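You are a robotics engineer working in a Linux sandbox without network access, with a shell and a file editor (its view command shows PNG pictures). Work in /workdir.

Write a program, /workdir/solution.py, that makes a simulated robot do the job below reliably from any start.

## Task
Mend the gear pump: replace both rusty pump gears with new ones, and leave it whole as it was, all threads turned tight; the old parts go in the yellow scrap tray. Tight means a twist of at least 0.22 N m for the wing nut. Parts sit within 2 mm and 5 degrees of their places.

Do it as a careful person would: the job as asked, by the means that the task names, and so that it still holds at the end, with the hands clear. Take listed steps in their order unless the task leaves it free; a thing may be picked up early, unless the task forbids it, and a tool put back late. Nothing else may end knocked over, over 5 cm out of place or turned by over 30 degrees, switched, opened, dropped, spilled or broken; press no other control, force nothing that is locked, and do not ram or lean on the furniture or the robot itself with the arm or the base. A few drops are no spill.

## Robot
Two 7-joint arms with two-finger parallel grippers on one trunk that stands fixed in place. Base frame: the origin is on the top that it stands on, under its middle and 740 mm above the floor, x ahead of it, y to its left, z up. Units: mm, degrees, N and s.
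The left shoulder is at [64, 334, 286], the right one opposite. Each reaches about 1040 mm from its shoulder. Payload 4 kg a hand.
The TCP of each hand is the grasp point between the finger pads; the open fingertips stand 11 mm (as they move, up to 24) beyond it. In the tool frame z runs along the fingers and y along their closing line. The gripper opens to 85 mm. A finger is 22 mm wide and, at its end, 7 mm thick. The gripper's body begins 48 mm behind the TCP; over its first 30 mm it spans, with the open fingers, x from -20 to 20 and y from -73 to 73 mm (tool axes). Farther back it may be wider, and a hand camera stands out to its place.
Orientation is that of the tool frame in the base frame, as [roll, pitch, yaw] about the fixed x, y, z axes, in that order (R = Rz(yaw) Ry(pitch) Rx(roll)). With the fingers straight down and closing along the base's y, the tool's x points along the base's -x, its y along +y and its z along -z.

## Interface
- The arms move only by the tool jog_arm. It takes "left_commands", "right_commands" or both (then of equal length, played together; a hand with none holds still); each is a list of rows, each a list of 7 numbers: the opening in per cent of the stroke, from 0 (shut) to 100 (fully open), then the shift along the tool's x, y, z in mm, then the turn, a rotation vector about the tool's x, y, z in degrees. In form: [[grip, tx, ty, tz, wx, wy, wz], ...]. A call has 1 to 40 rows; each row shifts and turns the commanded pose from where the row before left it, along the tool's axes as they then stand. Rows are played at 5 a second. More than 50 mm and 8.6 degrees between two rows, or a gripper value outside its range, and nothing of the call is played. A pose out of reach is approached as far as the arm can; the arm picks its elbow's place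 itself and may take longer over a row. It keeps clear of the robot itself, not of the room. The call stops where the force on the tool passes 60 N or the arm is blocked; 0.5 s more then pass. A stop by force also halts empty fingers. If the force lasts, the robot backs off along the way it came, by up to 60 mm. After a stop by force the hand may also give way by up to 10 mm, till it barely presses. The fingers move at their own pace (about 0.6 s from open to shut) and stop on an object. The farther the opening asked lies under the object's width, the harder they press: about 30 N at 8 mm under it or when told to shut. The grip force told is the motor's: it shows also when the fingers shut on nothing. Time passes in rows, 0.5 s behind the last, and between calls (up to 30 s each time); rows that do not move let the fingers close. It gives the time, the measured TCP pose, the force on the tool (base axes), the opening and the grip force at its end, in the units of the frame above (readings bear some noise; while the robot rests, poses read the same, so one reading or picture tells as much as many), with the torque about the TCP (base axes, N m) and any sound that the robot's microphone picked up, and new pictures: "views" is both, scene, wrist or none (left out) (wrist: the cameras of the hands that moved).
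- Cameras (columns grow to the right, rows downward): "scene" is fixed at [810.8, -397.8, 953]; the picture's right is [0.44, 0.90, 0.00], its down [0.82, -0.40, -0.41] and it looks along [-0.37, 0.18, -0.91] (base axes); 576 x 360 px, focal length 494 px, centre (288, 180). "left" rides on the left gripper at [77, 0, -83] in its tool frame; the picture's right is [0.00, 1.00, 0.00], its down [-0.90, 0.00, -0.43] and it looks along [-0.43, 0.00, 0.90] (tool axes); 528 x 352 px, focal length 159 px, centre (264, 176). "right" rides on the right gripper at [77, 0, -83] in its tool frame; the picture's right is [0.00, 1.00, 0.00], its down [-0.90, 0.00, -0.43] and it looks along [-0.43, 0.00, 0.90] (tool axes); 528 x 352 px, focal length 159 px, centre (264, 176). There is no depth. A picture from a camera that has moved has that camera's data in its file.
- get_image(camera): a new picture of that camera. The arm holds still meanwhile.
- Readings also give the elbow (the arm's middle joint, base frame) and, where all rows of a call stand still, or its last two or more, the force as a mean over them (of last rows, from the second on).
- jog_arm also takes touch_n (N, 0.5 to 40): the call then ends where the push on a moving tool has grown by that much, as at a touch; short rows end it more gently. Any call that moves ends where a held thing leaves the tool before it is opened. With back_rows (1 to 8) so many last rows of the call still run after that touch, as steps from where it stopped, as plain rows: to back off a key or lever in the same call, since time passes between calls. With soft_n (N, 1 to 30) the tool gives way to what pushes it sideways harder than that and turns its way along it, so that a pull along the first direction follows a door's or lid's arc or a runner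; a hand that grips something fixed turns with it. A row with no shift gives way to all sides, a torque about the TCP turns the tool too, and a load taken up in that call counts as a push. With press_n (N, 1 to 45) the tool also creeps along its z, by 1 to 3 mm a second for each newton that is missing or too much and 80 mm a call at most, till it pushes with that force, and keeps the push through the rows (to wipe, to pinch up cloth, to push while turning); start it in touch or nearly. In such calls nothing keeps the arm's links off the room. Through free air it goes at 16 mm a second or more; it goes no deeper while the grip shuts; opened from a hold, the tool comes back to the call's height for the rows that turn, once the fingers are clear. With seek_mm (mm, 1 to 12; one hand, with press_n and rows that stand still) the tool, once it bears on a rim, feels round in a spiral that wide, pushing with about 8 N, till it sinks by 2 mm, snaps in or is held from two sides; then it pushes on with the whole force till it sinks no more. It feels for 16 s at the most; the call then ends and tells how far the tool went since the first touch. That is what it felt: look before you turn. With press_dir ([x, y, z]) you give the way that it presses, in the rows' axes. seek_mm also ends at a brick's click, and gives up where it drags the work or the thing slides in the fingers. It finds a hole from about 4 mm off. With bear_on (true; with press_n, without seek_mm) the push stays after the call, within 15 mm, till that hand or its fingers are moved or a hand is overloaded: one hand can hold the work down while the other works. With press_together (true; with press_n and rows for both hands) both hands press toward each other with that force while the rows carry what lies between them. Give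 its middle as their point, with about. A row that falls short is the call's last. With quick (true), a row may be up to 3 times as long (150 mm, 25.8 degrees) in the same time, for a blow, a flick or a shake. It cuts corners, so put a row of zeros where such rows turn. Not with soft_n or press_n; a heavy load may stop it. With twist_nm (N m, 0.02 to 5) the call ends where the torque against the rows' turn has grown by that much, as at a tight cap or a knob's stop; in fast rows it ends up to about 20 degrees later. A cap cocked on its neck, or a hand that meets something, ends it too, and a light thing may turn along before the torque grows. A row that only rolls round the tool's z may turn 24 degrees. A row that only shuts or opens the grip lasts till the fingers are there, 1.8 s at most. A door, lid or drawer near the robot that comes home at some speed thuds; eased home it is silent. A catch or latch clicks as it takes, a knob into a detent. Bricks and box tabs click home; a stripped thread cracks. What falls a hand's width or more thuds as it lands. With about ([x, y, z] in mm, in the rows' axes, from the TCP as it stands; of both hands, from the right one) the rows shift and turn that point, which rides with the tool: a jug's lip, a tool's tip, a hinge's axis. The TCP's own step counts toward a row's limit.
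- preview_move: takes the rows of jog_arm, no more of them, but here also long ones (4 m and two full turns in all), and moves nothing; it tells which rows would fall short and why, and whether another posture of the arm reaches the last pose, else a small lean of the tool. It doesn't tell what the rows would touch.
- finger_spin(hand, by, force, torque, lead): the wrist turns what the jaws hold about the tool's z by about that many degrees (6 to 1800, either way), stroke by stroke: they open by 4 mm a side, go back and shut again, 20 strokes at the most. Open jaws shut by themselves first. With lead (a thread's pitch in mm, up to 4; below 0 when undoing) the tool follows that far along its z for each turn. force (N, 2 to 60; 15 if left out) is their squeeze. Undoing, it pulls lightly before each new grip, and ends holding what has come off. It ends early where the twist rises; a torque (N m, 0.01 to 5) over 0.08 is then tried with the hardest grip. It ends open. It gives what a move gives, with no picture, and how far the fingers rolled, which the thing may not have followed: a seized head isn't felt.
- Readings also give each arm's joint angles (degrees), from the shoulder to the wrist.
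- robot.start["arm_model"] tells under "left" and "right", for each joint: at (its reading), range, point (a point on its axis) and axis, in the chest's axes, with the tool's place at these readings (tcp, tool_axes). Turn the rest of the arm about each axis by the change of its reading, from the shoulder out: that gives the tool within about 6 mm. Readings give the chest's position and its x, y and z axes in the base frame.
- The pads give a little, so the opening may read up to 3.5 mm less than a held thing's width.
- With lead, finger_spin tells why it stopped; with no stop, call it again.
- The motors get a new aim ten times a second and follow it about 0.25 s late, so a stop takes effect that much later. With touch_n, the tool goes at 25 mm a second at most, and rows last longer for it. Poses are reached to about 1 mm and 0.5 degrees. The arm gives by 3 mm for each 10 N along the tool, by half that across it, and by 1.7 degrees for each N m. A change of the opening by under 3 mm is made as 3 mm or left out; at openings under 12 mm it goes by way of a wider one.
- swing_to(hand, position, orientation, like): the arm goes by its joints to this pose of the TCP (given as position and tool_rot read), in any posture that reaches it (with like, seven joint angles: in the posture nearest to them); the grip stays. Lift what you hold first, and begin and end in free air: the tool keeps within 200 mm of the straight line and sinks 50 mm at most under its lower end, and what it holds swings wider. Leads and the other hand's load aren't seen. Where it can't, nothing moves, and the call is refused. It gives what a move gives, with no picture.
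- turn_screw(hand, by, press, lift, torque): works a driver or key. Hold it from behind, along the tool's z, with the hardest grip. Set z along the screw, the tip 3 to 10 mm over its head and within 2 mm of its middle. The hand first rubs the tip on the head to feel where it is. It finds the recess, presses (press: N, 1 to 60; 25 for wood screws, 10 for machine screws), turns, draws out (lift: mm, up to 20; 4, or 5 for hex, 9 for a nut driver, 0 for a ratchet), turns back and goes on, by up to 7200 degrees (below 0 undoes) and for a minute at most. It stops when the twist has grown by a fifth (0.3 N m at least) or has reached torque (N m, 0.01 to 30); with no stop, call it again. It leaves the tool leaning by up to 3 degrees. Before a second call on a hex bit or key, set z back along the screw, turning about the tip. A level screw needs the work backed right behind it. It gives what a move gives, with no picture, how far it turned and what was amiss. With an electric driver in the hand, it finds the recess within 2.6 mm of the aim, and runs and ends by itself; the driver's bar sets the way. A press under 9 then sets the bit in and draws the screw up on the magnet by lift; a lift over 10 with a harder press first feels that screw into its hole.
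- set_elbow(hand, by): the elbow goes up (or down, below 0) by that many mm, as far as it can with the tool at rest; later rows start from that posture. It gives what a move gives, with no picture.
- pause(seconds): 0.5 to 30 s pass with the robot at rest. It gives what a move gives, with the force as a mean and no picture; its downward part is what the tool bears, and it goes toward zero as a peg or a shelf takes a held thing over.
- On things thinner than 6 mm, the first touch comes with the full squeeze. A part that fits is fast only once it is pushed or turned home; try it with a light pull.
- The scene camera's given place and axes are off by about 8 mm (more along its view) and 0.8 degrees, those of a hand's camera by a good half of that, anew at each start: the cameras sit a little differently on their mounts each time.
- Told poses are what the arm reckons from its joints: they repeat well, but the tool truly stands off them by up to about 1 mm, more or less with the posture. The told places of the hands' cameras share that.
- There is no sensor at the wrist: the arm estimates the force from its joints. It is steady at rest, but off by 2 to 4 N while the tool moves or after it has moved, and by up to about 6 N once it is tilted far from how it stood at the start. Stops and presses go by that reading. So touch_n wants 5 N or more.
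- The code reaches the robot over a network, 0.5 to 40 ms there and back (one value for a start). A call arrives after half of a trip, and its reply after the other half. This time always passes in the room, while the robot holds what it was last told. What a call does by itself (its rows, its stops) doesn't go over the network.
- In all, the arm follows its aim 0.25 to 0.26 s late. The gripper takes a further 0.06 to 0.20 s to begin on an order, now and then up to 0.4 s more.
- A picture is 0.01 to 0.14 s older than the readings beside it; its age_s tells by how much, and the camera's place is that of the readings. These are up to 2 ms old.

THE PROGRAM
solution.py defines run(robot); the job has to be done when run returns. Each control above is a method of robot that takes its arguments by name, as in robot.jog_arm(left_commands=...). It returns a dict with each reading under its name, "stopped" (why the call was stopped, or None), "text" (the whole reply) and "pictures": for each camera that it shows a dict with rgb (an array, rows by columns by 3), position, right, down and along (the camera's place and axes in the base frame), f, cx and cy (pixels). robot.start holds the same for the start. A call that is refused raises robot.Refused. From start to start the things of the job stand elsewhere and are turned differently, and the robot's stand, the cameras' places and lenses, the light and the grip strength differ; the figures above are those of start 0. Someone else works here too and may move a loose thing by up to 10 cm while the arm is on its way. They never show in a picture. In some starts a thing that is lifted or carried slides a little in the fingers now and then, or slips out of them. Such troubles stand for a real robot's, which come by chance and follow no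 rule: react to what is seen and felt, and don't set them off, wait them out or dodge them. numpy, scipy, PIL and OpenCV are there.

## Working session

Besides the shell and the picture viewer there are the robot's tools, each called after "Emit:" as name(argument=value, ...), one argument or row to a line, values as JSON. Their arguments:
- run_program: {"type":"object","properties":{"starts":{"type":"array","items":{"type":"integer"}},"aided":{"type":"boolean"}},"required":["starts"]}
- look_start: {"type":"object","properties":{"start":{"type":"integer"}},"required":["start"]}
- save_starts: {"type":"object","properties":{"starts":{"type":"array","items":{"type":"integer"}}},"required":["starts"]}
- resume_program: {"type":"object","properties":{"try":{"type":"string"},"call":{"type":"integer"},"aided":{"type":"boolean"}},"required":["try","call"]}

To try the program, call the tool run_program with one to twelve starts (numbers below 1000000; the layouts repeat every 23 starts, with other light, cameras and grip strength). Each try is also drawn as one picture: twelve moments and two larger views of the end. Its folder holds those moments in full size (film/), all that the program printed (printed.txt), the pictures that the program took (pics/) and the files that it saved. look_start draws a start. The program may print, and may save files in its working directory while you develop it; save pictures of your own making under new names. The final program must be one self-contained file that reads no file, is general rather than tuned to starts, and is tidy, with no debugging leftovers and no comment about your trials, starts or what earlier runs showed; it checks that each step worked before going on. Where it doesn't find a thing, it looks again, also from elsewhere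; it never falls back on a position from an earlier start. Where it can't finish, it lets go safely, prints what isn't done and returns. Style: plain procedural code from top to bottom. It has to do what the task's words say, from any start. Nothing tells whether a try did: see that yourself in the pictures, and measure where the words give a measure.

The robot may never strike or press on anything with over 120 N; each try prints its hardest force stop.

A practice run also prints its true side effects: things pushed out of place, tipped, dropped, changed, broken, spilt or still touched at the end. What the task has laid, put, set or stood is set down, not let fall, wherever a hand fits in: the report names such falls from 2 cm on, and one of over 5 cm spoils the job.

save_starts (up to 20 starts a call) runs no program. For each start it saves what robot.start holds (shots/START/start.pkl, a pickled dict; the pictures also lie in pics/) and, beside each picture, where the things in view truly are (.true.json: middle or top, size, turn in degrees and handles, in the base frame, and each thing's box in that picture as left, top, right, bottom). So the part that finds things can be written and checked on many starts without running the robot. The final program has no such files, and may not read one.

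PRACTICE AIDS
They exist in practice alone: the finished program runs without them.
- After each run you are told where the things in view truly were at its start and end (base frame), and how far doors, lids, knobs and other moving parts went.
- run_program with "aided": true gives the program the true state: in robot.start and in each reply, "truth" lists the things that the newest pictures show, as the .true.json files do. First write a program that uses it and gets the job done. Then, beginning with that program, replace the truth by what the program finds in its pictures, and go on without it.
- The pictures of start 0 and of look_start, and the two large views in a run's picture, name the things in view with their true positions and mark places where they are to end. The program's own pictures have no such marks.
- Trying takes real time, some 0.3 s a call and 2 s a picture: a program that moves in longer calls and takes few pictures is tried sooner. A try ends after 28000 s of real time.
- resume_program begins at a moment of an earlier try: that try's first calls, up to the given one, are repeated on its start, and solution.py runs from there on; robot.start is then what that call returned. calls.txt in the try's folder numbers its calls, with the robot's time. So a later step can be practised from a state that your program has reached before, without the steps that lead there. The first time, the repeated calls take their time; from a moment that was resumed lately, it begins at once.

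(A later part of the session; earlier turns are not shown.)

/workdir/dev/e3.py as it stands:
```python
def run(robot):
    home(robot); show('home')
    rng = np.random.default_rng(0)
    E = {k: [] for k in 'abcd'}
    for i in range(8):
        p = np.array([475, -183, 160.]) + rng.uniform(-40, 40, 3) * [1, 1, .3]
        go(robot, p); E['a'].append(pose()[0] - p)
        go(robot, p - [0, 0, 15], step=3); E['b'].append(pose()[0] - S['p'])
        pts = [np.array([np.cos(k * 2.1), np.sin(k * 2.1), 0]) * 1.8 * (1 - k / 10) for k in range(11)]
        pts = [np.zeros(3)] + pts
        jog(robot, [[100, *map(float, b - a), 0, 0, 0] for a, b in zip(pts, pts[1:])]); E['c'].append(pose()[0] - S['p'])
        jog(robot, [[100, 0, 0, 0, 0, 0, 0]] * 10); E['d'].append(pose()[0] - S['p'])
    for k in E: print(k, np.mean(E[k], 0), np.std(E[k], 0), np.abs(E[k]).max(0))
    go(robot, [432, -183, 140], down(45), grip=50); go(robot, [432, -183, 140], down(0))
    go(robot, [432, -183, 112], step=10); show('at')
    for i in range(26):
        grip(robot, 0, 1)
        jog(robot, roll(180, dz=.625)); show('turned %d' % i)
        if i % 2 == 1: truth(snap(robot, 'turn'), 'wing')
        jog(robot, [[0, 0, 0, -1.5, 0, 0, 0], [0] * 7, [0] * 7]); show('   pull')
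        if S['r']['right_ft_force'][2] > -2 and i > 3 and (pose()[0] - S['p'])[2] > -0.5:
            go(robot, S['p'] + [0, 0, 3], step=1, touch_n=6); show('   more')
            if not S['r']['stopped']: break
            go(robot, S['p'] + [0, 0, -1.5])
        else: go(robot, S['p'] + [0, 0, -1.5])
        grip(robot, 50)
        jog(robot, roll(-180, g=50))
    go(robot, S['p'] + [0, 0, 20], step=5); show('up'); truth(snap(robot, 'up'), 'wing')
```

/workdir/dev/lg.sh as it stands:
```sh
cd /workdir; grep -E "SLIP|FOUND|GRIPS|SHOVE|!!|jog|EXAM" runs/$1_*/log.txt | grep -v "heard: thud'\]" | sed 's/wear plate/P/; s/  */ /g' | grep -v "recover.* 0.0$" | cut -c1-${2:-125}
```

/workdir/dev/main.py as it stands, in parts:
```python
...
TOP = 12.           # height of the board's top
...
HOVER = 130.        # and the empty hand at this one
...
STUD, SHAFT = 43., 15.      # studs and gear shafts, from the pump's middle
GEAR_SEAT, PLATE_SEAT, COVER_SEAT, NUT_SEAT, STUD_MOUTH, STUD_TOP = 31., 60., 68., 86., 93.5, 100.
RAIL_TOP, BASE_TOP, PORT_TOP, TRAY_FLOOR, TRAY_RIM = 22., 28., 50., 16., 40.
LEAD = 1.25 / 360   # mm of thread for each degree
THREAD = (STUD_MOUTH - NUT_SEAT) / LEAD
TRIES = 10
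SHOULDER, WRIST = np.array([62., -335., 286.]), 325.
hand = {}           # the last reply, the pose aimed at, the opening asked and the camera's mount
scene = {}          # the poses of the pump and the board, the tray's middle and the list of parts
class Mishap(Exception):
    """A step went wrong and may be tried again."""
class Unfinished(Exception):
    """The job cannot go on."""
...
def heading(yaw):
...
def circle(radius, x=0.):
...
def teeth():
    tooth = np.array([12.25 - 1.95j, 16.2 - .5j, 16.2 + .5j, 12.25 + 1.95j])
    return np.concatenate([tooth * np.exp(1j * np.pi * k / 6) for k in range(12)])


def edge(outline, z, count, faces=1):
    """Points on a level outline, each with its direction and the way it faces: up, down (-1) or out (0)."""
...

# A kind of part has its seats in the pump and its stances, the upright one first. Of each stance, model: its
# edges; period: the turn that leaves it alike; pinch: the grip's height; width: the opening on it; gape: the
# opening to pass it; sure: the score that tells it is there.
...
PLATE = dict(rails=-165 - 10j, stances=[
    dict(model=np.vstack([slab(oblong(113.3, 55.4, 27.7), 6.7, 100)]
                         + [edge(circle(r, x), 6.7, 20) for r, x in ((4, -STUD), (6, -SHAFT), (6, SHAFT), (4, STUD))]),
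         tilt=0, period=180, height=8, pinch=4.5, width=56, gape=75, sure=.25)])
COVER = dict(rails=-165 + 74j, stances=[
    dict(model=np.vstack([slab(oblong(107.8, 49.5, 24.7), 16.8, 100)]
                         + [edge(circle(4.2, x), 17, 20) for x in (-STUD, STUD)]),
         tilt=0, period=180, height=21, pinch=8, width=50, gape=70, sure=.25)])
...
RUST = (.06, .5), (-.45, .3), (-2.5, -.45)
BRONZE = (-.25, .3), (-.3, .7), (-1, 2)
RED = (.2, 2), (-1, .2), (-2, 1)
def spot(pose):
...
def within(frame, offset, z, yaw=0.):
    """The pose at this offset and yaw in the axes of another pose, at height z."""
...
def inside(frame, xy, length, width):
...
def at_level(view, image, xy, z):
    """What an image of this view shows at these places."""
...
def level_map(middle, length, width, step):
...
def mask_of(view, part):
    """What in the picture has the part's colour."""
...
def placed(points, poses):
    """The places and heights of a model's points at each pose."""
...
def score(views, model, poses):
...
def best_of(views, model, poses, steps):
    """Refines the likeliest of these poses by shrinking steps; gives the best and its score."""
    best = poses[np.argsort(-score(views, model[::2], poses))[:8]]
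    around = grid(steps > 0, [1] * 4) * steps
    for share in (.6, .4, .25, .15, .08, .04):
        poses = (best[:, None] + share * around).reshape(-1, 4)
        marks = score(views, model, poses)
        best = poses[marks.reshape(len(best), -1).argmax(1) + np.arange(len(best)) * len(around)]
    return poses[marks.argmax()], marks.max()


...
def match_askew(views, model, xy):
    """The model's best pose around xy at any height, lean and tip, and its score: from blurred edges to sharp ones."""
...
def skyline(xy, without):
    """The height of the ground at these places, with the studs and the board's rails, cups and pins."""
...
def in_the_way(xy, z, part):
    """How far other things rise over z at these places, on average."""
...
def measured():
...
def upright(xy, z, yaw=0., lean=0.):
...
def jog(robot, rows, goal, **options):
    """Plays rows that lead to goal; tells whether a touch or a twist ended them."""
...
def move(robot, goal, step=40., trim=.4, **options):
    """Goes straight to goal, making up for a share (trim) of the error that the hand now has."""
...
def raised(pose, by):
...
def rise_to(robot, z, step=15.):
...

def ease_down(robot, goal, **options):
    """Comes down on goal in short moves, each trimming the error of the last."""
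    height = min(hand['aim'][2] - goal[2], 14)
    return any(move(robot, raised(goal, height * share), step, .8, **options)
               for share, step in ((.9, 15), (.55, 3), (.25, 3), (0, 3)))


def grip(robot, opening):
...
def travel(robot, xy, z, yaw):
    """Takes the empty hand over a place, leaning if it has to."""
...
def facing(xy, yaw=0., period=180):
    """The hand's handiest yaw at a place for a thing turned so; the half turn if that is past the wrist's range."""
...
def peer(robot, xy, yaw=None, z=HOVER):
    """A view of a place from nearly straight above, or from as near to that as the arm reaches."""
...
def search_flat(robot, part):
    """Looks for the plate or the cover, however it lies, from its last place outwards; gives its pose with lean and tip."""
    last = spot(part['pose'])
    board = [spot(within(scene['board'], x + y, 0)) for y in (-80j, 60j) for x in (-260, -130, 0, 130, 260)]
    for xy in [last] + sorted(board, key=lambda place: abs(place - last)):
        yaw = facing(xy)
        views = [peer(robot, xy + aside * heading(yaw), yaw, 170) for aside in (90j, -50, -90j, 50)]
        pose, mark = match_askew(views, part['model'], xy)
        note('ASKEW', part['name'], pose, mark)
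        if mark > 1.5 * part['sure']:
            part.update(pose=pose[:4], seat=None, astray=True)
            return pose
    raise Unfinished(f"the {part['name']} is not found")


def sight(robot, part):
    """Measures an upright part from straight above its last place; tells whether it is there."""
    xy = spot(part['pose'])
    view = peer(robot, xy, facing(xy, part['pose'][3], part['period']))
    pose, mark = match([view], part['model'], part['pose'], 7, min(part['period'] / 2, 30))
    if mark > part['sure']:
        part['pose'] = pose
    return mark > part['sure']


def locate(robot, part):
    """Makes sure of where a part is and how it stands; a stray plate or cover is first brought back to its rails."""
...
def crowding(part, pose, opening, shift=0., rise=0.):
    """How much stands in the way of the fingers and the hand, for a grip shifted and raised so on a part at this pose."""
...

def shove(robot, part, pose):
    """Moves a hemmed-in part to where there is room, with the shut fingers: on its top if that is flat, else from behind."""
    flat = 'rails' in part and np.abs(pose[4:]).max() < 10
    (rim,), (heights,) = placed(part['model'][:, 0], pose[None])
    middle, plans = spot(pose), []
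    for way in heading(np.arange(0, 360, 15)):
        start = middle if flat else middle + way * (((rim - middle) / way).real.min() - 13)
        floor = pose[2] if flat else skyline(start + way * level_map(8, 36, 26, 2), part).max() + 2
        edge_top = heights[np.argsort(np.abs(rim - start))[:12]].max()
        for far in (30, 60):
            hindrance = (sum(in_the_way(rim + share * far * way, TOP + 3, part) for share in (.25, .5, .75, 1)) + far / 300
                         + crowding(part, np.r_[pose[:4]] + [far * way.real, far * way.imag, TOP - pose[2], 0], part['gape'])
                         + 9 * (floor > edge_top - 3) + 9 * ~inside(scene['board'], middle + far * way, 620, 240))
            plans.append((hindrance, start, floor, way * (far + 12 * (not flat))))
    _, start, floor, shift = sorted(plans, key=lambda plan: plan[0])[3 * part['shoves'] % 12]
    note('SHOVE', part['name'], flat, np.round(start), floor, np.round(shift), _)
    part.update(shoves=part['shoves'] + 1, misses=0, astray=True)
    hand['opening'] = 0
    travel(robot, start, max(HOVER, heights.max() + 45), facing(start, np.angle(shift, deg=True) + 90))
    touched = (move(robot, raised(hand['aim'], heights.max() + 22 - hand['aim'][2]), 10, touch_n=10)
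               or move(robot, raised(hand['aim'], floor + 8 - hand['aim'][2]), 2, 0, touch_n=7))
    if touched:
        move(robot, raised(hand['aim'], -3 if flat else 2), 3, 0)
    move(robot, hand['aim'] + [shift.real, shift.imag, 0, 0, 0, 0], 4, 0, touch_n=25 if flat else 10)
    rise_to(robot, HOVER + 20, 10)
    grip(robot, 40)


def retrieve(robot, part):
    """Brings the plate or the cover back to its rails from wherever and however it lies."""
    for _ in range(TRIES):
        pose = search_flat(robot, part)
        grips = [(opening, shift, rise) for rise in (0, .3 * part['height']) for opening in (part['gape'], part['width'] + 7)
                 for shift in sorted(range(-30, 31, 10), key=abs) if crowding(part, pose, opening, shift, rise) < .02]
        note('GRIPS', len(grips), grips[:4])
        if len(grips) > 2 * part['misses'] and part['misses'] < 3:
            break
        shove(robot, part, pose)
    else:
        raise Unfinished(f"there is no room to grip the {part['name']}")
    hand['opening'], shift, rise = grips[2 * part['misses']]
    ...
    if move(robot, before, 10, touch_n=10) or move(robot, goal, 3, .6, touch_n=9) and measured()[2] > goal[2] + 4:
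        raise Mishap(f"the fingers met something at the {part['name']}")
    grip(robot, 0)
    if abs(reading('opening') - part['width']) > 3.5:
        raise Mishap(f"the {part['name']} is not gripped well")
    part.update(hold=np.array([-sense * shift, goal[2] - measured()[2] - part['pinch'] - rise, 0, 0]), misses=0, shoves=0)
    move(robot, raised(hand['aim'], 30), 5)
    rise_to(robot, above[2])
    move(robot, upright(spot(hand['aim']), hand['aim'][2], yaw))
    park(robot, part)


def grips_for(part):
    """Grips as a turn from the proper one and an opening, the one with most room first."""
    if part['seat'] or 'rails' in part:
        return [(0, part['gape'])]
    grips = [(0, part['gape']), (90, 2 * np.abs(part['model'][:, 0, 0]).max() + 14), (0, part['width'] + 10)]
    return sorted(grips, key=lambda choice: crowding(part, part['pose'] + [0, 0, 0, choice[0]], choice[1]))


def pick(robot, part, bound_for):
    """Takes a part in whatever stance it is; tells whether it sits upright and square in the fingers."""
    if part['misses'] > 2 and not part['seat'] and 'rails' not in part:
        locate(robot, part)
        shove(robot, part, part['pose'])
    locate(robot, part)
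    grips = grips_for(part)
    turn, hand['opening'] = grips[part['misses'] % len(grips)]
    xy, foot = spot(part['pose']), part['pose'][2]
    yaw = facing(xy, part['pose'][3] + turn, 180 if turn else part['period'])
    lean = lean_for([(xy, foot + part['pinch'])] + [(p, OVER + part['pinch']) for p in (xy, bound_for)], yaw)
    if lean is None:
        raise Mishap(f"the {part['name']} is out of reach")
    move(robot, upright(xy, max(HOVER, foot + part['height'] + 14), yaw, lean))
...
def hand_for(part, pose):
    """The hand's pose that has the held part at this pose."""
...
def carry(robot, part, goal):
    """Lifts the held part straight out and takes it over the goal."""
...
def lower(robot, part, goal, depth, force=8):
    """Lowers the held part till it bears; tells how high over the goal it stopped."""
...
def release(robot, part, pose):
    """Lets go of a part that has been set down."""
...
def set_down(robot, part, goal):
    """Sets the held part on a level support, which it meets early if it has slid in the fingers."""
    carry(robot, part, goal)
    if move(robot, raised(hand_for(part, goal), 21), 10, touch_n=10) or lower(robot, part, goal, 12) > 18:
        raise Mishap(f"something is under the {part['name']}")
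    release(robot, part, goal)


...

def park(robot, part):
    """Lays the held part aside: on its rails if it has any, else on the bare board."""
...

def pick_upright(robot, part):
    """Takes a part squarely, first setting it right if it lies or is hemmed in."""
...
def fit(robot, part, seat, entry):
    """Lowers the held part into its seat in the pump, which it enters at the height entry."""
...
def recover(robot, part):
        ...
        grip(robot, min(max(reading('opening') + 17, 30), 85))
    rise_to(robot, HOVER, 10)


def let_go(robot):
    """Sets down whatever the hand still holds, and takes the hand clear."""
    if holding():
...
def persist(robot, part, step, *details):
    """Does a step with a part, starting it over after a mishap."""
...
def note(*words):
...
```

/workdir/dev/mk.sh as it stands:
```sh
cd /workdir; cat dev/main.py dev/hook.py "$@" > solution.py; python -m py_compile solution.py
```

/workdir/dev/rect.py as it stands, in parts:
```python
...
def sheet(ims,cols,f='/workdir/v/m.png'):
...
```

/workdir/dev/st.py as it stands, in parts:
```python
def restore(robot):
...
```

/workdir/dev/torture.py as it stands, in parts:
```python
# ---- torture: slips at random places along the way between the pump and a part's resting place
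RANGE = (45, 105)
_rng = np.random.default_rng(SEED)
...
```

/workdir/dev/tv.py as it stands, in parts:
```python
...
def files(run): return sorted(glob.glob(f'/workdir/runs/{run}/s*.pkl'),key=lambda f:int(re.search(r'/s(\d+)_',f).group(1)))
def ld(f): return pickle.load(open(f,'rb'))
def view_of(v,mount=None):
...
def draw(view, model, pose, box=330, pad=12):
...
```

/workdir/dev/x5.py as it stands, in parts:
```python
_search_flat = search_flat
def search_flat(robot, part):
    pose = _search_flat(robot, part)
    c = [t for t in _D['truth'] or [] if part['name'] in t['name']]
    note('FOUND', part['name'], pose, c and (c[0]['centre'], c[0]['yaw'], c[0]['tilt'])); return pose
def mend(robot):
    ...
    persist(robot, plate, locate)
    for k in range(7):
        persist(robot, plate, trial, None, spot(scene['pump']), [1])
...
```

```bash
cd /workdir && cat > dev/t23.py <<'E'
from tv import *
from multiprocessing import Pool
cv2.setNumThreads(1)
F=[f for f in files('029_start1034') if 'search_flat' in f]
sets={round(ld(F[k+3])['r']['t']):F[k:k+4] for k in range(0,len(F),4)}
def job(a):
    t,kind,xy=a
    vs=[view_of(ld(f)) for f in sets[t]]
    pose,mark=match_askew(vs,(COVER if kind=='c' else PLATE)['stances'][0]['model'],xy)
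    return a,pose.round(),round(mark,2)
for r in Pool(2).imap(job,[(1575,'c',540-220j),(2126,'c',500-230j),(966,'p',540-150j),(1214,'p',560-150j),(1421,'p',400-120j),(966,'p',380-100j)]): print(*r)
E
cd dev && OMP_NUM_THREADS=1 OPENBLAS_NUM_THREADS=1 python t23.py; cd ..; R=runs/029_start1034; python - <<'E'
import sys; sys.path.insert(0,'/workdir/dev')
from tv import *
F=files('029_start1034'); ims=[]
for f in F:
    if 'sight' in f:
        v=ld(f)
        if v['r']['t']>1550:
            t=[t for t in v['truth'] if 'cover' in t['name']][0]
            if len(ims)<2 or (t['tilt']==0 and len(ims)<4):
                view=view_of(v); p=[p for p in scene['parts'] if p['name']=='cover'][0]
                print(f.split('/')[-1],t['tilt'],t['foot_top_z']); ims.append(draw(view,COVER['stances'][0]['model'][::40],p['pose'],box=420,pad=16))
sheet(ims,4) if False else cv2.imwrite('/workdir/v/m.png',np.hstack([np.pad(i,((0,430-i.shape[0]),(0,0),(0,0))) for i in ims]))
E
```

```text
(1575, 'c', (540-220j)) [ 507. -319.   19.  -32.   41.   47.] 0.47
(2126, 'c', (500-230j)) [ 511. -321.   16.  -33.   42.   46.] 0.48
(966, 'p', (540-150j)) [474. -69.  54.  24.  36. -53.] 0.32
(1214, 'p', (560-150j)) [490. -62.  44.  25.  38. -53.] 0.31
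(1421, 'p', (400-120j)) [ 360. -120.   31.    1.   -1.   -9.] 0.37
(966, 'p', (380-100j)) [ 361. -120.   32.   -0.   -0.  -10.] 0.39
s114_sight-peer.pkl 180 [19.0, 40.0]
s115_sight-peer.pkl 180 [19.0, 40.0]
s146_sight-peer.pkl 0 [22.0, 43.0]
s147_sight-peer.pkl 0 [22.0, 43.0]
```

View /workdir/v/m.png

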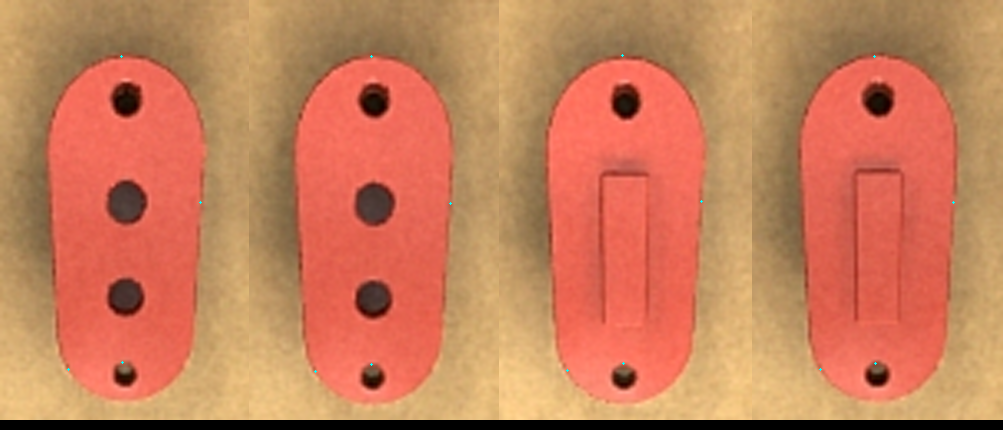

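```bash
cd /workdir && python - <<'E'
s=open('dev/main.py').read()
def sub(old,new,cnt=1):
    global s
    assert s.count(old)==cnt,(s.count(old),old)
    s=s.replace(old,new)
sub("BRONZE = (-.25, .3), (-.3, .7), (-1, 2)","BRONZE = (-.45, .3), (-.7, .9), (-1.5, 2)")
sub("""
# A kind of part has""","""BORES = np.vstack([edge(circle(6, x), 17, 24) for x in (-SHAFT, SHAFT)])     # in the cover's underside

# A kind of part has""")
sub("""        note('ASKEW', part['name'], pose, mark)
        if mark > 1.5 * part['sure']:
            part.update(pose=pose[:4], seat=None, astray=True)
            return pose
""","""        face = placed(part['model'][:, 0] * [.6, .6, 0] + [0, 0, part['height']], pose[None])
        coloured = np.mean([at_level(view, mask_of(view, part), *face) for view in views])
        note('ASKEW', part['name'], pose, mark, float(coloured), float(score(views, BORES, pose[None])[0]))
        if mark > 1.5 * part['sure'] and coloured > .4:
            part.update(pose=pose[:4], seat=None, astray=True)
            return pose, part['colour'] is RED and score(views, BORES, pose[None])[0] > .25
""")
sub('''from its last place outwards; gives its pose with lean and tip."""''','''from its last place outwards.

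    Gives its pose with lean and tip, and whether it is the wrong way up.
    """''')
sub("        pose = search_flat(robot, part)\n","        pose, overturned = search_flat(robot, part)\n")
sub("""    move(robot, upright(spot(hand['aim']), hand['aim'][2], yaw))
    park(robot, part)
""","""    straighten(robot)
    if overturned:
        turn_over(robot, part)
    else:
        park(robot, part)
""")
sub('''def ease_down(''','''def straighten(robot):
    move(robot, hand['aim'] * [1, 1, 1, 1, 0, 0])


def ease_down(''')
sub('''def park(robot''','''def turn_over(robot, part):
    """Lays the held cover across the board's edge, takes it by its end from beside the table and rolls it over."""
    place = min((within(scene['board'], x - 115j, TOP, -90) for x in (-50, 0, 50)), key=lambda pose: crowding(part, pose, 130, 25))
    set_down(robot, part, place)
    part['astray'], hand['opening'] = True, part['gape']
    goal = upright(spot(within(place, 25, 0)), TOP + 15, place[3], 84)
    move(robot, raised(goal, HOVER - goal[2]), 20)
    if move(robot, raised(goal, 25), 10, touch_n=12) or move(robot, goal, 3, touch_n=9):
        raise Mishap(f"the fingers met something at the {part['name']}")
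    grip(robot, 0)
    rise_to(robot, HOVER, 10)
    jog(robot, [[0, 0, 0, 0, 0, 12]] * 15, hand['aim'] * [1, 1, 1, 1, -1, -1] - [0, 0, 0, 180, 0, 0])
    if not move(robot, raised(hand['aim'], goal[2] + 30 - HOVER), 10, touch_n=12):
        move(robot, raised(hand['aim'], -36), 2, 0, touch_n=8)
    release(robot, part, place)
    part['astray'] = True
    straighten(robot)


def park(robot''')
sub("""    rise_to(robot, HOVER, 10)


def let_go""","""    rise_to(robot, HOVER, 10)
    straighten(robot)


def let_go""")
open('dev/main.py','w').write(s)
s=open('dev/x5.py').read()
s=s.replace("pose = _search_flat(robot, part)","pose, over = _search_flat(robot, part)").replace("part['name'], pose, c and","part['name'], pose, over, c and").replace("return pose","return pose, over")
s=s.replace("range(7)","range(0)").replace("range(12)","range(8)")
open('dev/x5.py','w').write(s)
E
sed -i 's/RANGE = (45, 105)/RANGE = (30, 60)/' dev/torture.py; sh dev/mk.sh dev/inj.py dev/st.py dev/torture.py dev/x5.py; cat dev/x5.py
```

```text
_search_flat = search_flat
def search_flat(robot, part):
    pose, over = _search_flat(robot, part)
    c = [t for t in _D['truth'] or [] if part['name'] in t['name']]
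    note('FOUND', part['name'], pose, over, c and (c[0]['centre'], c[0]['yaw'], c[0]['tilt'])); return pose, over
def mend(robot):
    P = restore(robot); nuts, (cover, plate), rusty, fresh = P[:2], P[2:4], P[4:6], P[6:]
    persist(robot, plate, locate)
    for k in range(0):
        persist(robot, plate, trial, None, spot(scene['pump']), [1])
    persist(robot, plate, put_in, (0, PLATE_SEAT, 0), STUD_TOP)
    for k in range(8):
        persist(robot, cover, trial, None, spot(scene['pump']), [1])
```

Emit:
resume_program(
  try="026_start1034",
  call=251,
  aided=true,
)

```text
start 1034: the program ran to its end; ended at 1989 s after 635 calls; force stops 0; side effects: none; picture: runs/030_start1034/film.png
truly, at the start (base frame, mm): new pump gear middle [695.0, -261.0, 37.0], turned 119.0 degrees; new pump gear middle [688.0, -340.0, 37.0], turned 130.0 degrees; bronze wear plate middle [525.0, -183.0, 64.0], turned 0.0 degrees; red pump cover middle [525.0, -183.0, 79.0], turned 0.0 degrees; wing nut middle [482.0, -183.0, 97.0], turned 0.0 degrees; wing nut middle [568.0, -183.0, 97.0], turned 0.0 degrees; scrap top [740.0, -140.0, 16.0], turned 0.0 degrees; gear pump leaflet middle [633.0, 120.0, 133.0], turned 8.0 degrees; red pump body middle [525.0, -183.0, 56.0], turned 0.0 degrees; gear pump job board middle [525.0, -195.0, 11.0], turned 0.0 degrees
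truly, at the end (base frame, mm): new pump gear middle [695.0, -261.0, 37.0], turned 119.0 degrees; new pump gear middle [688.0, -340.0, 37.0], turned 130.0 degrees; bronze wear plate middle [525.0, -184.0, 64.0], turned 1.0 degrees; red pump cover middle [352.0, -115.0, 33.0], turned -179.0 degrees; wing nut middle [532.0, -32.0, 7.0], turned -13.0 degrees; wing nut middle [591.0, -79.0, 23.0], turned 1.0 degrees; scrap top [740.0, -140.0, 16.0], turned 0.0 degrees; red pump body middle [525.0, -184.0, 56.0], turned 0.0 degrees; gear pump job board middle [525.0, -195.0, 11.0], turned 0.0 degrees; gear pump leaflet middle [633.0, 120.0, 133.0], turned 8.0 degrees
cover: the held thing left the tool
cover: stopped in row 4 (right hand): the held thing left the tool; the commanded pose is now the measured one
cover: the held thing left the tool
cover: the held thing left the tool
cover: the held thing left the tool
cover: stopped in row 6 (right hand): the held thing left the tool; the commanded pose is now the measured one
cover: the held thing left the tool
cover: the held thing left the tool
cover: the held thing left the tool
cover: the held thing left the tool
cover: something is under the cover
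cover: something is under the cover
The pump is mended.
t 1988.7
```

```bash
cd /workdir; cp dev/main.py dev/main_v8.py; sh dev/lg.sh 030 125 | sed 's/FOUND //; s/GRIPS \([0-9]*\) \[\(([^)]*)\).*/G \1 \2/'; grep ASKEW runs/030_start1034/log.txt | sed 's/.*\] //' | tr '\n' ';'; tail -12 runs/030_start1034/log.txt | cut -c1-150
```

```text
 387.4 P [ 491. -266.6 12.8 0.8 -1. 2. ] False ([490.0, -267.0, 16.0], 1.0, 0)
 387.4 GRIPS 0 []
 387.4 SHOVE P True (491-267j) 12.77 (-15-26j) 0.1
 439.6 P [ 478.7 -290.6 12.4 -2.4 -0.3 -1.9] False ([477.0, -290.0, 16.0], -2.0, 0)
 439.6 G 22 (75, 0, 0)
 553.7 SLIP cover [464.0, -159.2, 138.1]
 564.5 cover [ 496.9 -115.7 25.3 45. 11.9 -11.8] False ([496.0, -113.0, 35.0], 45.0, 17)
 564.5 G 9 (70, 20, 0)
 608.2 jog rise_to-move [510.7, -95.7, 125.2] [-1.4, -0.4, -0.1] -0.02 1.7 ['stopped in row 4 (right hand): the held thing le
 609.3 !! recover cover [ 510.8 -100.3 109.9 -134.8 -11.7 11.8] 1.7
 619.4 cover [ 497.8 -108.9 23.4 40.2 9.1 -12.5] False ([497.0, -107.0, 34.0], 40.0, 16)
 619.4 G 17 (70, 20, 0)
 698.9 SLIP cover [443.7, -151.4, 137.9]
 712.7 cover [442.4 -90.7 14.5 67.6 -0.5 -0.8] True ([441.0, -91.0, 23.0], 68.0, 180)
 712.7 G 20 (70, 0, 0)
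 814.3 cover [ 477.4 -308.7 11.9 -90.2 0.4 3. ] False ([475.0, -309.0, 23.0], 90.0, 0)
 814.3 G 28 (70, 0, 0)
 890.7 SLIP cover [505.2, -175.5, 138.2]
 903.3 cover [490.2 -77.5 14.4 4.1 0.1 1.3] True ([489.0, -79.0, 23.0], 4.0, 180)
 903.3 G 28 (70, 0, 0)
1003.1 cover [ 477.5 -309.9 12.6 90.3 0.8 -4.3] False ([475.0, -310.0, 23.0], 90.0, 0)
1003.1 G 28 (70, 0, 0)
1082.8 SLIP cover [464.4, -158.9, 137.3]
1095.5 cover [465.2 -80.9 15.2 21. -0.5 -0.8] True ([464.0, -81.0, 23.0], -159.0, 180)
1095.5 G 28 (70, 0, 0)
1194.9 cover [ 476.9 -307.5 12.2 -89.6 -0.3 0.2] False ([476.0, -307.0, 23.0], -89.0, 0)
1194.9 G 28 (70, 0, 0)
1237.8 jog retrieve-move [477.3, -306.6, 63.5] [-1.9, -2.3, 0.2] -0.17 30.0 ['stopped in row 6 (right hand): the held thing l
1239.2 !! recover cover [ 477.4 -306.7 47.5 -269.6 0.2 -0.4] 30.0
1252.1 cover [ 478.3 -307.7 12.1 90.3 0.6 -3.5] False ([476.0, -307.0, 23.0], -90.0, 0)
1252.1 G 28 (70, 0, 0)
1329.5 SLIP cover [526.6, -183.8, 138.1]
1377.0 cover [495.3 -71. 15. 2.7 -0.8 -1.1] True ([494.0, -71.0, 23.0], 3.0, 180)
1377.0 G 28 (70, 0, 0)
1475.9 cover [ 478.4 -310.8 13.4 89.6 -0.5 -3.2] False ([477.0, -311.0, 23.0], 90.0, 0)
1475.9 G 28 (70, 0, 0)
1551.1 SLIP cover [442.1, -151.3, 138.0]
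1561.6 cover [ 445.9 -103. 14.9 20.3 -0.1 0.9] True ([445.0, -104.0, 23.0], 20.0, 180)
1561.6 G 8 (70, -30, 0)
1657.3 cover [ 476.5 -306.2 12. -90.2 0.6 2.6] False ([475.0, -306.0, 23.0], 90.0, 0)
1657.3 G 28 (70, 0, 0)
1731.8 SLIP cover [526.9, -183.1, 138.5]
1776.7 cover [505.4 -70.9 15.7 9. -0.1 -1.3] True ([504.0, -71.0, 23.0], 9.0, 180)
1776.7 G 28 (70, 0, 0)
1873.2 cover [ 477.8 -309.3 12. 90.6 0.6 -0.9] False ([476.0, -309.0, 23.0], 90.0, 0)
1873.2 G 28 (70, 0, 0)
1950.2 SLIP cover [527.4, -182.9, 139.2]
1954.0 !! recover cover [ 527.4 -182.8 123.2 -180.3 0.1 -0.4] 34.1
1961.8 !! recover cover [ 361.3 -118.9 48.3 -180.3 0.1 0.1] 33.6
1972.1 !! recover cover [ 362.7 -119.4 48.1 -179.8 0.2 -0.2] 33.6
0.58 0.92 0.2;0.73 1.0 0.36;0.56 0.97 0.1;0.63 1.0 0.12;0.65 1.0 0.81;0.59 1.0 0.1;0.64 1.0 0.81;0.59 1.0 0.1;0.65 1.0 0.81;0.6 1.0 0.1;0.59 1.0 0.1;0.37 0.99 0.41;0.66 1.0 0.83;0.59 1.0 0.1;0.63 1.0 0.79;0.59 1.0 0.1;0.32 0.98 0.39;0.65 1.0 0.82;0.59 1.0 0.1;1933.6 s103 sight cover  [ 360.7 -119.9   22.    -0.3] 0.60 err 0.7 0.1 0.0 -0.3 
1933.6 == trial cover
1934.5 s104 sight cover  [ 361.2 -120.2   22.    -0.3] 0.59 err 1.2 -0.2 0.0 -0.3 
1939.7 s105 pick cover  [ 360.4 -119.3   21.8   -0.3] 0.52 err 0.4 0.7 -0.2 -0.3 
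1950.2 SLIP cover [527.4, -182.9, 139.2]
1954.0 !! recover cover [ 527.4 -182.8  123.2 -180.3    0.1   -0.4] 34.1
1961.8 LOWER cover off [-0.4  0.  -0.3] then [-0.6  1.2] short 18.3 hold [ 0.6 -8.   0.1  0. ] F [-2.1 -0.8  0.8]
1961.8 !! recover cover [ 361.3 -118.9   48.3 -180.3    0.1    0.1] 33.6
1972.1 LOWER cover off [ 0.2 -0.5  0.1] then [0.8 0.6] short 18.1 hold [ 0.6 -8.   0.1  0. ] F [-2.  -0.5 -2.2]
1972.1 !! recover cover [ 362.7 -119.4   48.1 -179.8    0.2   -0.2] 33.6
1983.0 LOWER cover off [-0.  -0.7 -0.3] then [0.5 0.7] short 17.8 hold [ 0.6 -8.   0.1  0. ] F [0.  0.9 1.9]
1988.7 s106 sight cover  [ 353.  -114.4   22.     0.3] 0.56 err 1.0 0.6 0.0 -0.7 
```

```bash
cd /workdir && python - <<'E'
s=open('dev/main.py').read()
def sub(old,new,cnt=1):
    global s
    assert s.count(old)==cnt,(s.count(old),old)
    s=s.replace(old,new)
def cut(a,b,new):
    global s
    i=s.index(a); j=s.index(b,i); s=s[:i]+new+s[j:]
cut("    last = spot(part['pose'])\n","def sight","""    last, fits = spot(part['pose']), []
    board = [spot(within(scene['board'], x + y, 0)) for y in (-80j, 60j) for x in (-240, -80, 80, 240)]
    for xy in [last] + sorted(board, key=lambda place: abs(place - last)):
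        yaw = facing(xy)
        views = [peer(robot, xy + aside * heading(yaw), yaw, 170) for aside in (90j, -50, -90j, 50)]
        pose, mark = match_askew(views, part['model'], xy)
        face = placed(part['model'][:, 0] * [.6, .6, 0] + [0, 0, part['height']], pose[None])
        coloured = np.mean([at_level(view, mask_of(view, part), *face) for view in views]) > .4
        note('ASKEW', part['name'], pose, mark, coloured)
        fits.append((mark * coloured, pose, part['colour'] is RED and score(views, BORES, pose[None])[0] > .35))
        if mark * coloured > .45:
            break
    mark, pose, overturned = max(fits, key=lambda fit: fit[0])
    if mark < .33:
        raise Unfinished(f"the {part['name']} is not found")
    part.update(pose=pose[:4], seat=None, astray=True)
    return pose, overturned


""")
sub("""    if move(robot, raised(hand_for(part, goal), 21), 10, touch_n=10) or lower(robot, part, goal, 12) > 18:
""","""    if not move(robot, raised(hand_for(part, goal), 21), 10, touch_n=10):
        lower(robot, part, goal, 12)
    if measured()[2] - hand_for(part, goal)[2] > (28 if 'rails' in part else 18):
""")
open('dev/main.py','w').write(s)
E
cat > dev/x6.py <<'E'

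RANGE = (0, 1)
def slip_between(robot, part, a, b):
    carry(robot, part, np.r_[a.real, a.imag, 0, 0])
    _D['cur'] = {'slip': ('xy', max(_rng.random() * abs(b - a) - 20, 1)), 'z': 0., 'xy': 0.}
    carry(robot, part, np.r_[b.real, b.imag, 0, 0])
def trial(robot, part, a, b, state, then, *more):
    if state:
        pick_upright(robot, part); state.clear(); slip_between(robot, part, a or spot(part['pose']), b or spot(part['pose']))
    then(robot, part, *more)
def stand(robot, part):
    pick_upright(robot, part); park(robot, part); locate(robot, part)
def home(robot, part, xy):
    pick_upright(robot, part); set_down(robot, part, np.r_[xy.real, xy.imag, TOP, 0])
def mend(robot):
    P = restore(robot); nuts, (cover, plate), rusty, fresh = P[:2], P[2:4], P[4:6], P[6:]
    C = spot(scene['pump'])
    persist(robot, plate, locate)
    for k in range(NN):
        a, b = (None, C + _rng.choice([-43, 43]))[::_rng.choice([-1, 1])]
        persist(robot, nuts[k % 2], trial, a, b, [1], stand)
    for k in range(NR):
        persist(robot, rusty[k % 2], trial, C + 15 * (-1) ** (k + 1), spot(scene['tray']) - 40, [1], throw_out)
    for gear in rusty:
        persist(robot, gear, throw_out)
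    for k in range(NG):
        persist(robot, fresh[0], trial, None, C - 15, [1], home, 670 - 265j)
NN, NR, NG = 6, 5, 7
E
sh dev/mk.sh dev/inj.py dev/st.py dev/torture.py dev/x6.py
```

```text
(no output)
```

Emit:
resume_program(
  try="026_start1034",
  call=251,
  aided=true,
)

```text
start 1034: the program ran to its end; ended at 672 s after 180 calls; force stops 0; side effects: none; picture: runs/031_start1034/film.png
truly, at the start (base frame, mm): new pump gear middle [695.0, -261.0, 37.0], turned 119.0 degrees; new pump gear middle [688.0, -340.0, 37.0], turned 130.0 degrees; bronze wear plate middle [525.0, -183.0, 64.0], turned 0.0 degrees; red pump cover middle [525.0, -183.0, 79.0], turned 0.0 degrees; wing nut middle [482.0, -183.0, 97.0], turned 0.0 degrees; wing nut middle [568.0, -183.0, 97.0], turned 0.0 degrees; scrap top [740.0, -140.0, 16.0], turned 0.0 degrees; gear pump leaflet middle [633.0, 120.0, 133.0], turned 8.0 degrees; red pump body middle [525.0, -183.0, 56.0], turned 0.0 degrees; gear pump job board middle [525.0, -195.0, 11.0], turned 0.0 degrees
truly, at the end (base frame, mm): new pump gear middle [695.0, -261.0, 37.0], turned 119.0 degrees; new pump gear middle [688.0, -340.0, 37.0], turned 130.0 degrees; bronze wear plate middle [360.0, -205.0, 26.0], turned 0.0 degrees; red pump cover middle [360.0, -120.0, 33.0], turned 0.0 degrees; wing nut middle [553.0, -143.0, 41.0], turned 0.0 degrees; wing nut middle [591.0, -79.0, 23.0], turned 1.0 degrees; rusty pump gear middle [510.0, -184.0, 56.0], turned 1.0 degrees; rusty pump gear middle [540.0, -184.0, 56.0], turned 16.0 degrees; scrap top [740.0, -140.0, 16.0], turned 0.0 degrees; red pump body middle [525.0, -184.0, 56.0], turned 0.0 degrees; gear pump job board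 middle [525.0, -195.0, 11.0], turned 0.0 degrees; yellow scrap tray middle [740.0, -140.0, 26.0], turned 0.0 degrees; gear pump leaflet middle [633.0, 120.0, 133.0], turned 8.0 degrees
wing nut: the held thing left the tool
wing nut: the fingers met something at the wing nut
wing nut: the hand met something over the wing nut
wing nut: the hand met something over the wing nut
wing nut: the fingers met something at the wing nut
wing nut: the fingers met something at the wing nut
wing nut: the fingers met something at the wing nut
wing nut: the fingers met something at the wing nut
wing nut: the hand met something over the wing nut
wing nut: the hand met something over the wing nut
The pump is not mended, as the wing nut could not be handled. In their seats: ['rusty gear', 'rusty gear']
t 671.8
```

```bash
cd /workdir && sh dev/lg.sh 031 150 | head -30; R=runs/031_start1034; ls $R | grep pkl | sed -n '12,24p' | tr '\n' ' '; python dev/vw.py 4 3 $R/s016_*:200,50,330,150 $R/s018_*:200,50,330,150 $R/s019_*:200,50,330,150
```

```text
 388.6 GRIPS 0 []
 388.6 SHOVE P True (491-267j) 12.31 (-15-26j) 0.1
 442.2 GRIPS 18 [(75, 10, 0), (75, 20, 0), (75, 30, 0), (63, 0, 0)]
 520.3 SLIP wing nut [552.5, -141.9, 140.3]
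 528.4 FOUND wing nut 0 [ 553.1 -143.3 28. 0.1] ('wing nut', [553.0, -143.0, 41.0], 0, [30.0, 52.0])
 536.4 !! recover wing nut [ 553.9 -143.4 57.8 -269.8 0.1 0. ] 48.0
 544.2 FOUND wing nut 0 [ 553.3 -142.8 28. 0.5] ('wing nut', [553.0, -143.0, 41.0], 0, [30.0, 52.0])
 548.8 !! recover wing nut [ 553.1 -142.6 68.6 -179.7 0. -0.2] 31.9
 554.4 FOUND wing nut 0 [ 553.2 -143.1 28. 0.6] ('wing nut', [553.0, -143.0, 41.0], 0, [30.0, 52.0])
 559.0 !! recover wing nut [ 553.4 -142.3 69.2 -179.3 0. 0.1] 25.9
 564.6 FOUND wing nut 0 [ 553.5 -143.2 28. -0. ] ('wing nut', [553.0, -143.0, 41.0], 0, [30.0, 52.0])
 564.6 SHOVE wing nut False (553-164j) 62.0 72j 11.83
 580.1 FOUND wing nut 0 [ 553.3 -143.2 28. 179.6] ('wing nut', [553.0, -143.0, 41.0], 0, [30.0, 52.0])
 587.6 !! recover wing nut [ 553.7 -143.3 58. -90.7 0.3 -0.1] 48.0
 595.5 FOUND wing nut 0 [ 553.4 -143. 28. 0.4] ('wing nut', [553.0, -143.0, 41.0], 0, [30.0, 52.0])
 600.9 !! recover wing nut [ 553.3 -142.6 68.8 -179.6 -0.2 -0. ] 31.9
 606.7 FOUND wing nut 0 [ 553.7 -143. 28. 0.1] ('wing nut', [553.0, -143.0, 41.0], 0, [30.0, 52.0])
 612.8 !! recover wing nut [ 553.7 -142.6 69.2 -180. -0.2 0.2] 25.9
 619.3 FOUND wing nut 0 [ 553.5 -143.2 28. 0. ] ('wing nut', [553.0, -143.0, 41.0], 0, [30.0, 52.0])
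 619.3 SHOVE wing nut False (548-163j) 62.0 (19+70j) 15.91
 635.3 FOUND wing nut 0 [ 553.1 -143.1 28. -0.6] ('wing nut', [553.0, -143.0, 41.0], 0, [30.0, 52.0])
 643.0 !! recover wing nut [ 554. -143.2 58. -90.5 -0.1 0. ] 48.0
 651.0 FOUND wing nut 0 [ 553.4 -143.3 28. 0. ] ('wing nut', [553.0, -143.0, 41.0], 0, [30.0, 52.0])
 656.3 !! recover wing nut [ 552. -143.4 69.1 -180.1 -0.2 -0.1] 25.9
 662.9 FOUND wing nut 0 [ 553.2 -143.2 28. 0.1] ('wing nut', [553.0, -143.0, 41.0], 0, [30.0, 52.0])
s012_search-peer.pkl s013_search-peer.pkl s014_sight-peer.pkl s015_pick_upright-pick.pkl s016_search-peer.pkl s017_search-peer.pkl s018_sight-peer.pkl s019_search-peer.pkl s020_search-peer.pkl s021_sight-peer.pkl s022_search-peer.pkl s023_search-peer.pkl s024_sight-peer.pkl 
```

View /workdir/v/m.png

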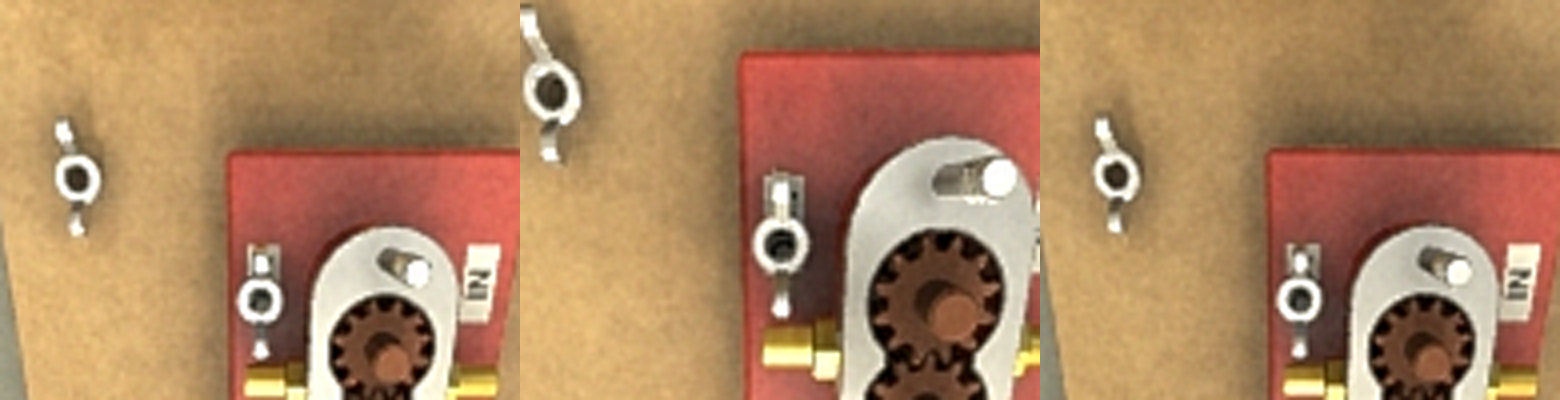

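```bash
cd /workdir && python - <<'E'
s=open('dev/main.py').read()
def sub(old,new,cnt=1):
    global s
    assert s.count(old)==cnt,(s.count(old),old)
    s=s.replace(old,new)
def cut(a,b,new):
    global s
    i=s.index(a); j=s.index(b,i); s=s[:i]+new+s[j:]
sub("22., 28., 50., 16., 40.","22., 30., 50., 16., 40.")
sub("TRIES = 10","TRIES = 12")
cut("def shove(","def retrieve(",'''def shoves_for(part, pose):
    """Ways to shove a part to where there is room, the best first: where the fingertips start, how low, and their shift."""
    flat = 'rails' in part and np.abs(pose[4:]).max() < 10
    (rim,), (heights,) = placed(part['model'][:, 0], pose[None])
    middle, plans = spot(pose), []
    for way in heading(np.arange(0, 360, 15)):
        behind = middle + way * (((rim - middle) / way).real.min() - 13)
        floor = skyline(behind + way * level_map(8, 36, 26, 2), part).max() + 2
        too_high = floor > heights[np.argsort(np.abs(rim - behind))[:12]].max() - 3
        for far in (30, 60):
            goal = middle + far * way
            cost = (sum(in_the_way(rim + share * far * way, TOP + 3, part) for share in (.25, .5, .75, 1)) + far / 300
                    + crowding(part, upright(goal, TOP, pose[3]), part['gape']) + 9 * ~inside(scene['board'], goal, 620, 250))
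            plans.append((cost + 30 * too_high + 3, behind, floor, way * (far + 12)))
            plans.append((cost + 9 * (not flat), middle, pose[2], way * far))
    return [plan[1:] for plan in sorted(plans, key=lambda plan: plan[0])]


def shove(robot, part, pose):
    """Moves a hemmed-in part with the shut fingers, pressed on its top or from behind."""
    start, floor, shift = shoves_for(part, pose)[3 * part['shoves'] % 12]
    top = placed(part['model'][:, 0], pose[None])[1].max()
    note('SHOVE', part['name'], start == spot(pose), np.round(start), floor, np.round(shift))
    part.update(shoves=part['shoves'] + 1, misses=0, astray=True)
    hand['opening'] = 0
    travel(robot, start, max(HOVER, top + 45), facing(start, np.angle(shift, deg=True) + 90))
    if (move(robot, raised(hand['aim'], top + 22 - hand['aim'][2]), 10, touch_n=10)
            or move(robot, raised(hand['aim'], floor + 8 - hand['aim'][2]), 2, 0, touch_n=7)):
        move(robot, raised(hand['aim'], -3 if start == spot(pose) and hand['aim'][2] < top + 11 else 3), 3, 0)
    move(robot, hand['aim'] + [shift.real, shift.imag, 0, 0, 0, 0], 4, 0, touch_n=25 if start == spot(pose) else 10)
    rise_to(robot, HOVER + 20, 10)
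    grip(robot, 40)


''')
cut("def grips_for(","    xy, foot = spot(part['pose']), part['pose'][2]\n    yaw = facing(xy, part['pose'][3] + turn",'''def next_grip(part):
    """The grip with most room that is still untried: its crowding, its turn from the proper one and its opening."""
    if part['seat'] or 'rails' in part:
        return 0, 0, part['gape']
    grips = (0, part['gape']), (90, 2 * np.abs(part['model'][:, 0, 0]).max() + 14), (0, part['width'] + 10)
    grips = [(crowding(part, part['pose'] + [0, 0, 0, turn], opening), turn, opening) for turn, opening in grips]
    return sorted(grips, key=lambda choice: choice[0])[part['misses'] % 3]


def pick(robot, part, bound_for):
    """Takes a part in whatever stance it is; tells whether it sits upright and square in the fingers."""
    locate(robot, part)
    if not part['seat'] and 'rails' not in part and (part['misses'] > 2 or part['misses'] and next_grip(part)[0] > .3):
        shove(robot, part, part['pose'])
        locate(robot, part)
    _, turn, hand['opening'] = next_grip(part)
    note('GRIPS', next_grip(part))
''')
open('dev/main.py','w').write(s)
E
sh dev/mk.sh dev/inj.py dev/st.py dev/torture.py dev/x6.py; sed -i 's/| grep -v "heard/| grep -v "GRIPS (0, 0" | grep -v "heard/' dev/lg.sh
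```

```text
(no output)
```

Emit:
resume_program(
  try="026_start1034",
  call=251,
  aided=true,
)

```text
start 1034: the program ran to its end; ended at 1551 s after 817 calls; force stops 0; side effects: none; picture: runs/032_start1034/film.png
truly, at the start (base frame, mm): new pump gear middle [695.0, -261.0, 37.0], turned 119.0 degrees; new pump gear middle [688.0, -340.0, 37.0], turned 130.0 degrees; bronze wear plate middle [525.0, -183.0, 64.0], turned 0.0 degrees; red pump cover middle [525.0, -183.0, 79.0], turned 0.0 degrees; wing nut middle [482.0, -183.0, 97.0], turned 0.0 degrees; wing nut middle [568.0, -183.0, 97.0], turned 0.0 degrees; scrap top [740.0, -140.0, 16.0], turned 0.0 degrees; gear pump leaflet middle [633.0, 120.0, 133.0], turned 8.0 degrees; red pump body middle [525.0, -183.0, 56.0], turned 0.0 degrees; gear pump job board middle [525.0, -195.0, 11.0], turned 0.0 degrees
truly, at the end (base frame, mm): new pump gear middle [695.0, -261.0, 37.0], turned 119.0 degrees; new pump gear middle [688.0, -340.0, 37.0], turned 130.0 degrees; bronze wear plate middle [360.0, -204.0, 26.0], turned 0.0 degrees; red pump cover middle [360.0, -120.0, 33.0], turned 0.0 degrees; wing nut middle [526.0, -79.0, 23.0], turned 0.0 degrees; wing nut middle [460.0, -79.0, 23.0], turned 0.0 degrees; rusty pump gear middle [529.0, -264.0, 29.0], turned 179.0 degrees; rusty pump gear middle [540.0, -184.0, 56.0], turned 15.0 degrees; scrap top [813.0, -137.0, 16.0], turned 13.0 degrees; red pump body middle [525.0, -184.0, 56.0], turned 0.0 degrees; gear pump job board middle [525.0, -195.0, 11.0], turned 0.0 degrees; gear pump leaflet middle [633.0, 120.0, 133.0], turned 8.0 degrees
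wear plate: stopped in row 4 (right hand): the held thing left the tool; the commanded pose is now the measured one
wing nut: the held thing left the tool
wing nut: the fingers met something at the wing nut
wing nut: stopped in row 6 (right hand): the held thing left the tool; the commanded pose is now the measured one
wing nut: the held thing left the tool
wing nut: the held thing left the tool
wing nut: the fingers met something at the wing nut
wing nut: the held thing left the tool
wing nut: the held thing left the tool
wing nut: the held thing left the tool
rusty gear: the held thing left the tool
rusty gear: the arm fell short of its aim
rusty gear: the rusty gear is out of reach
rusty gear: the rusty gear is out of reach
rusty gear: the rusty gear is out of reach
rusty gear: the rusty gear is out of reach
rusty gear: the rusty gear is out of reach
rusty gear: the rusty gear is out of reach
rusty gear: the rusty gear is out of reach
rusty gear: the rusty gear is out of reach
rusty gear: the rusty gear is out of reach
rusty gear: the rusty gear is out of reach
The pump is not mended, as the rusty gear could not be handled. In their seats: ['rusty gear']
t 1550.6
```

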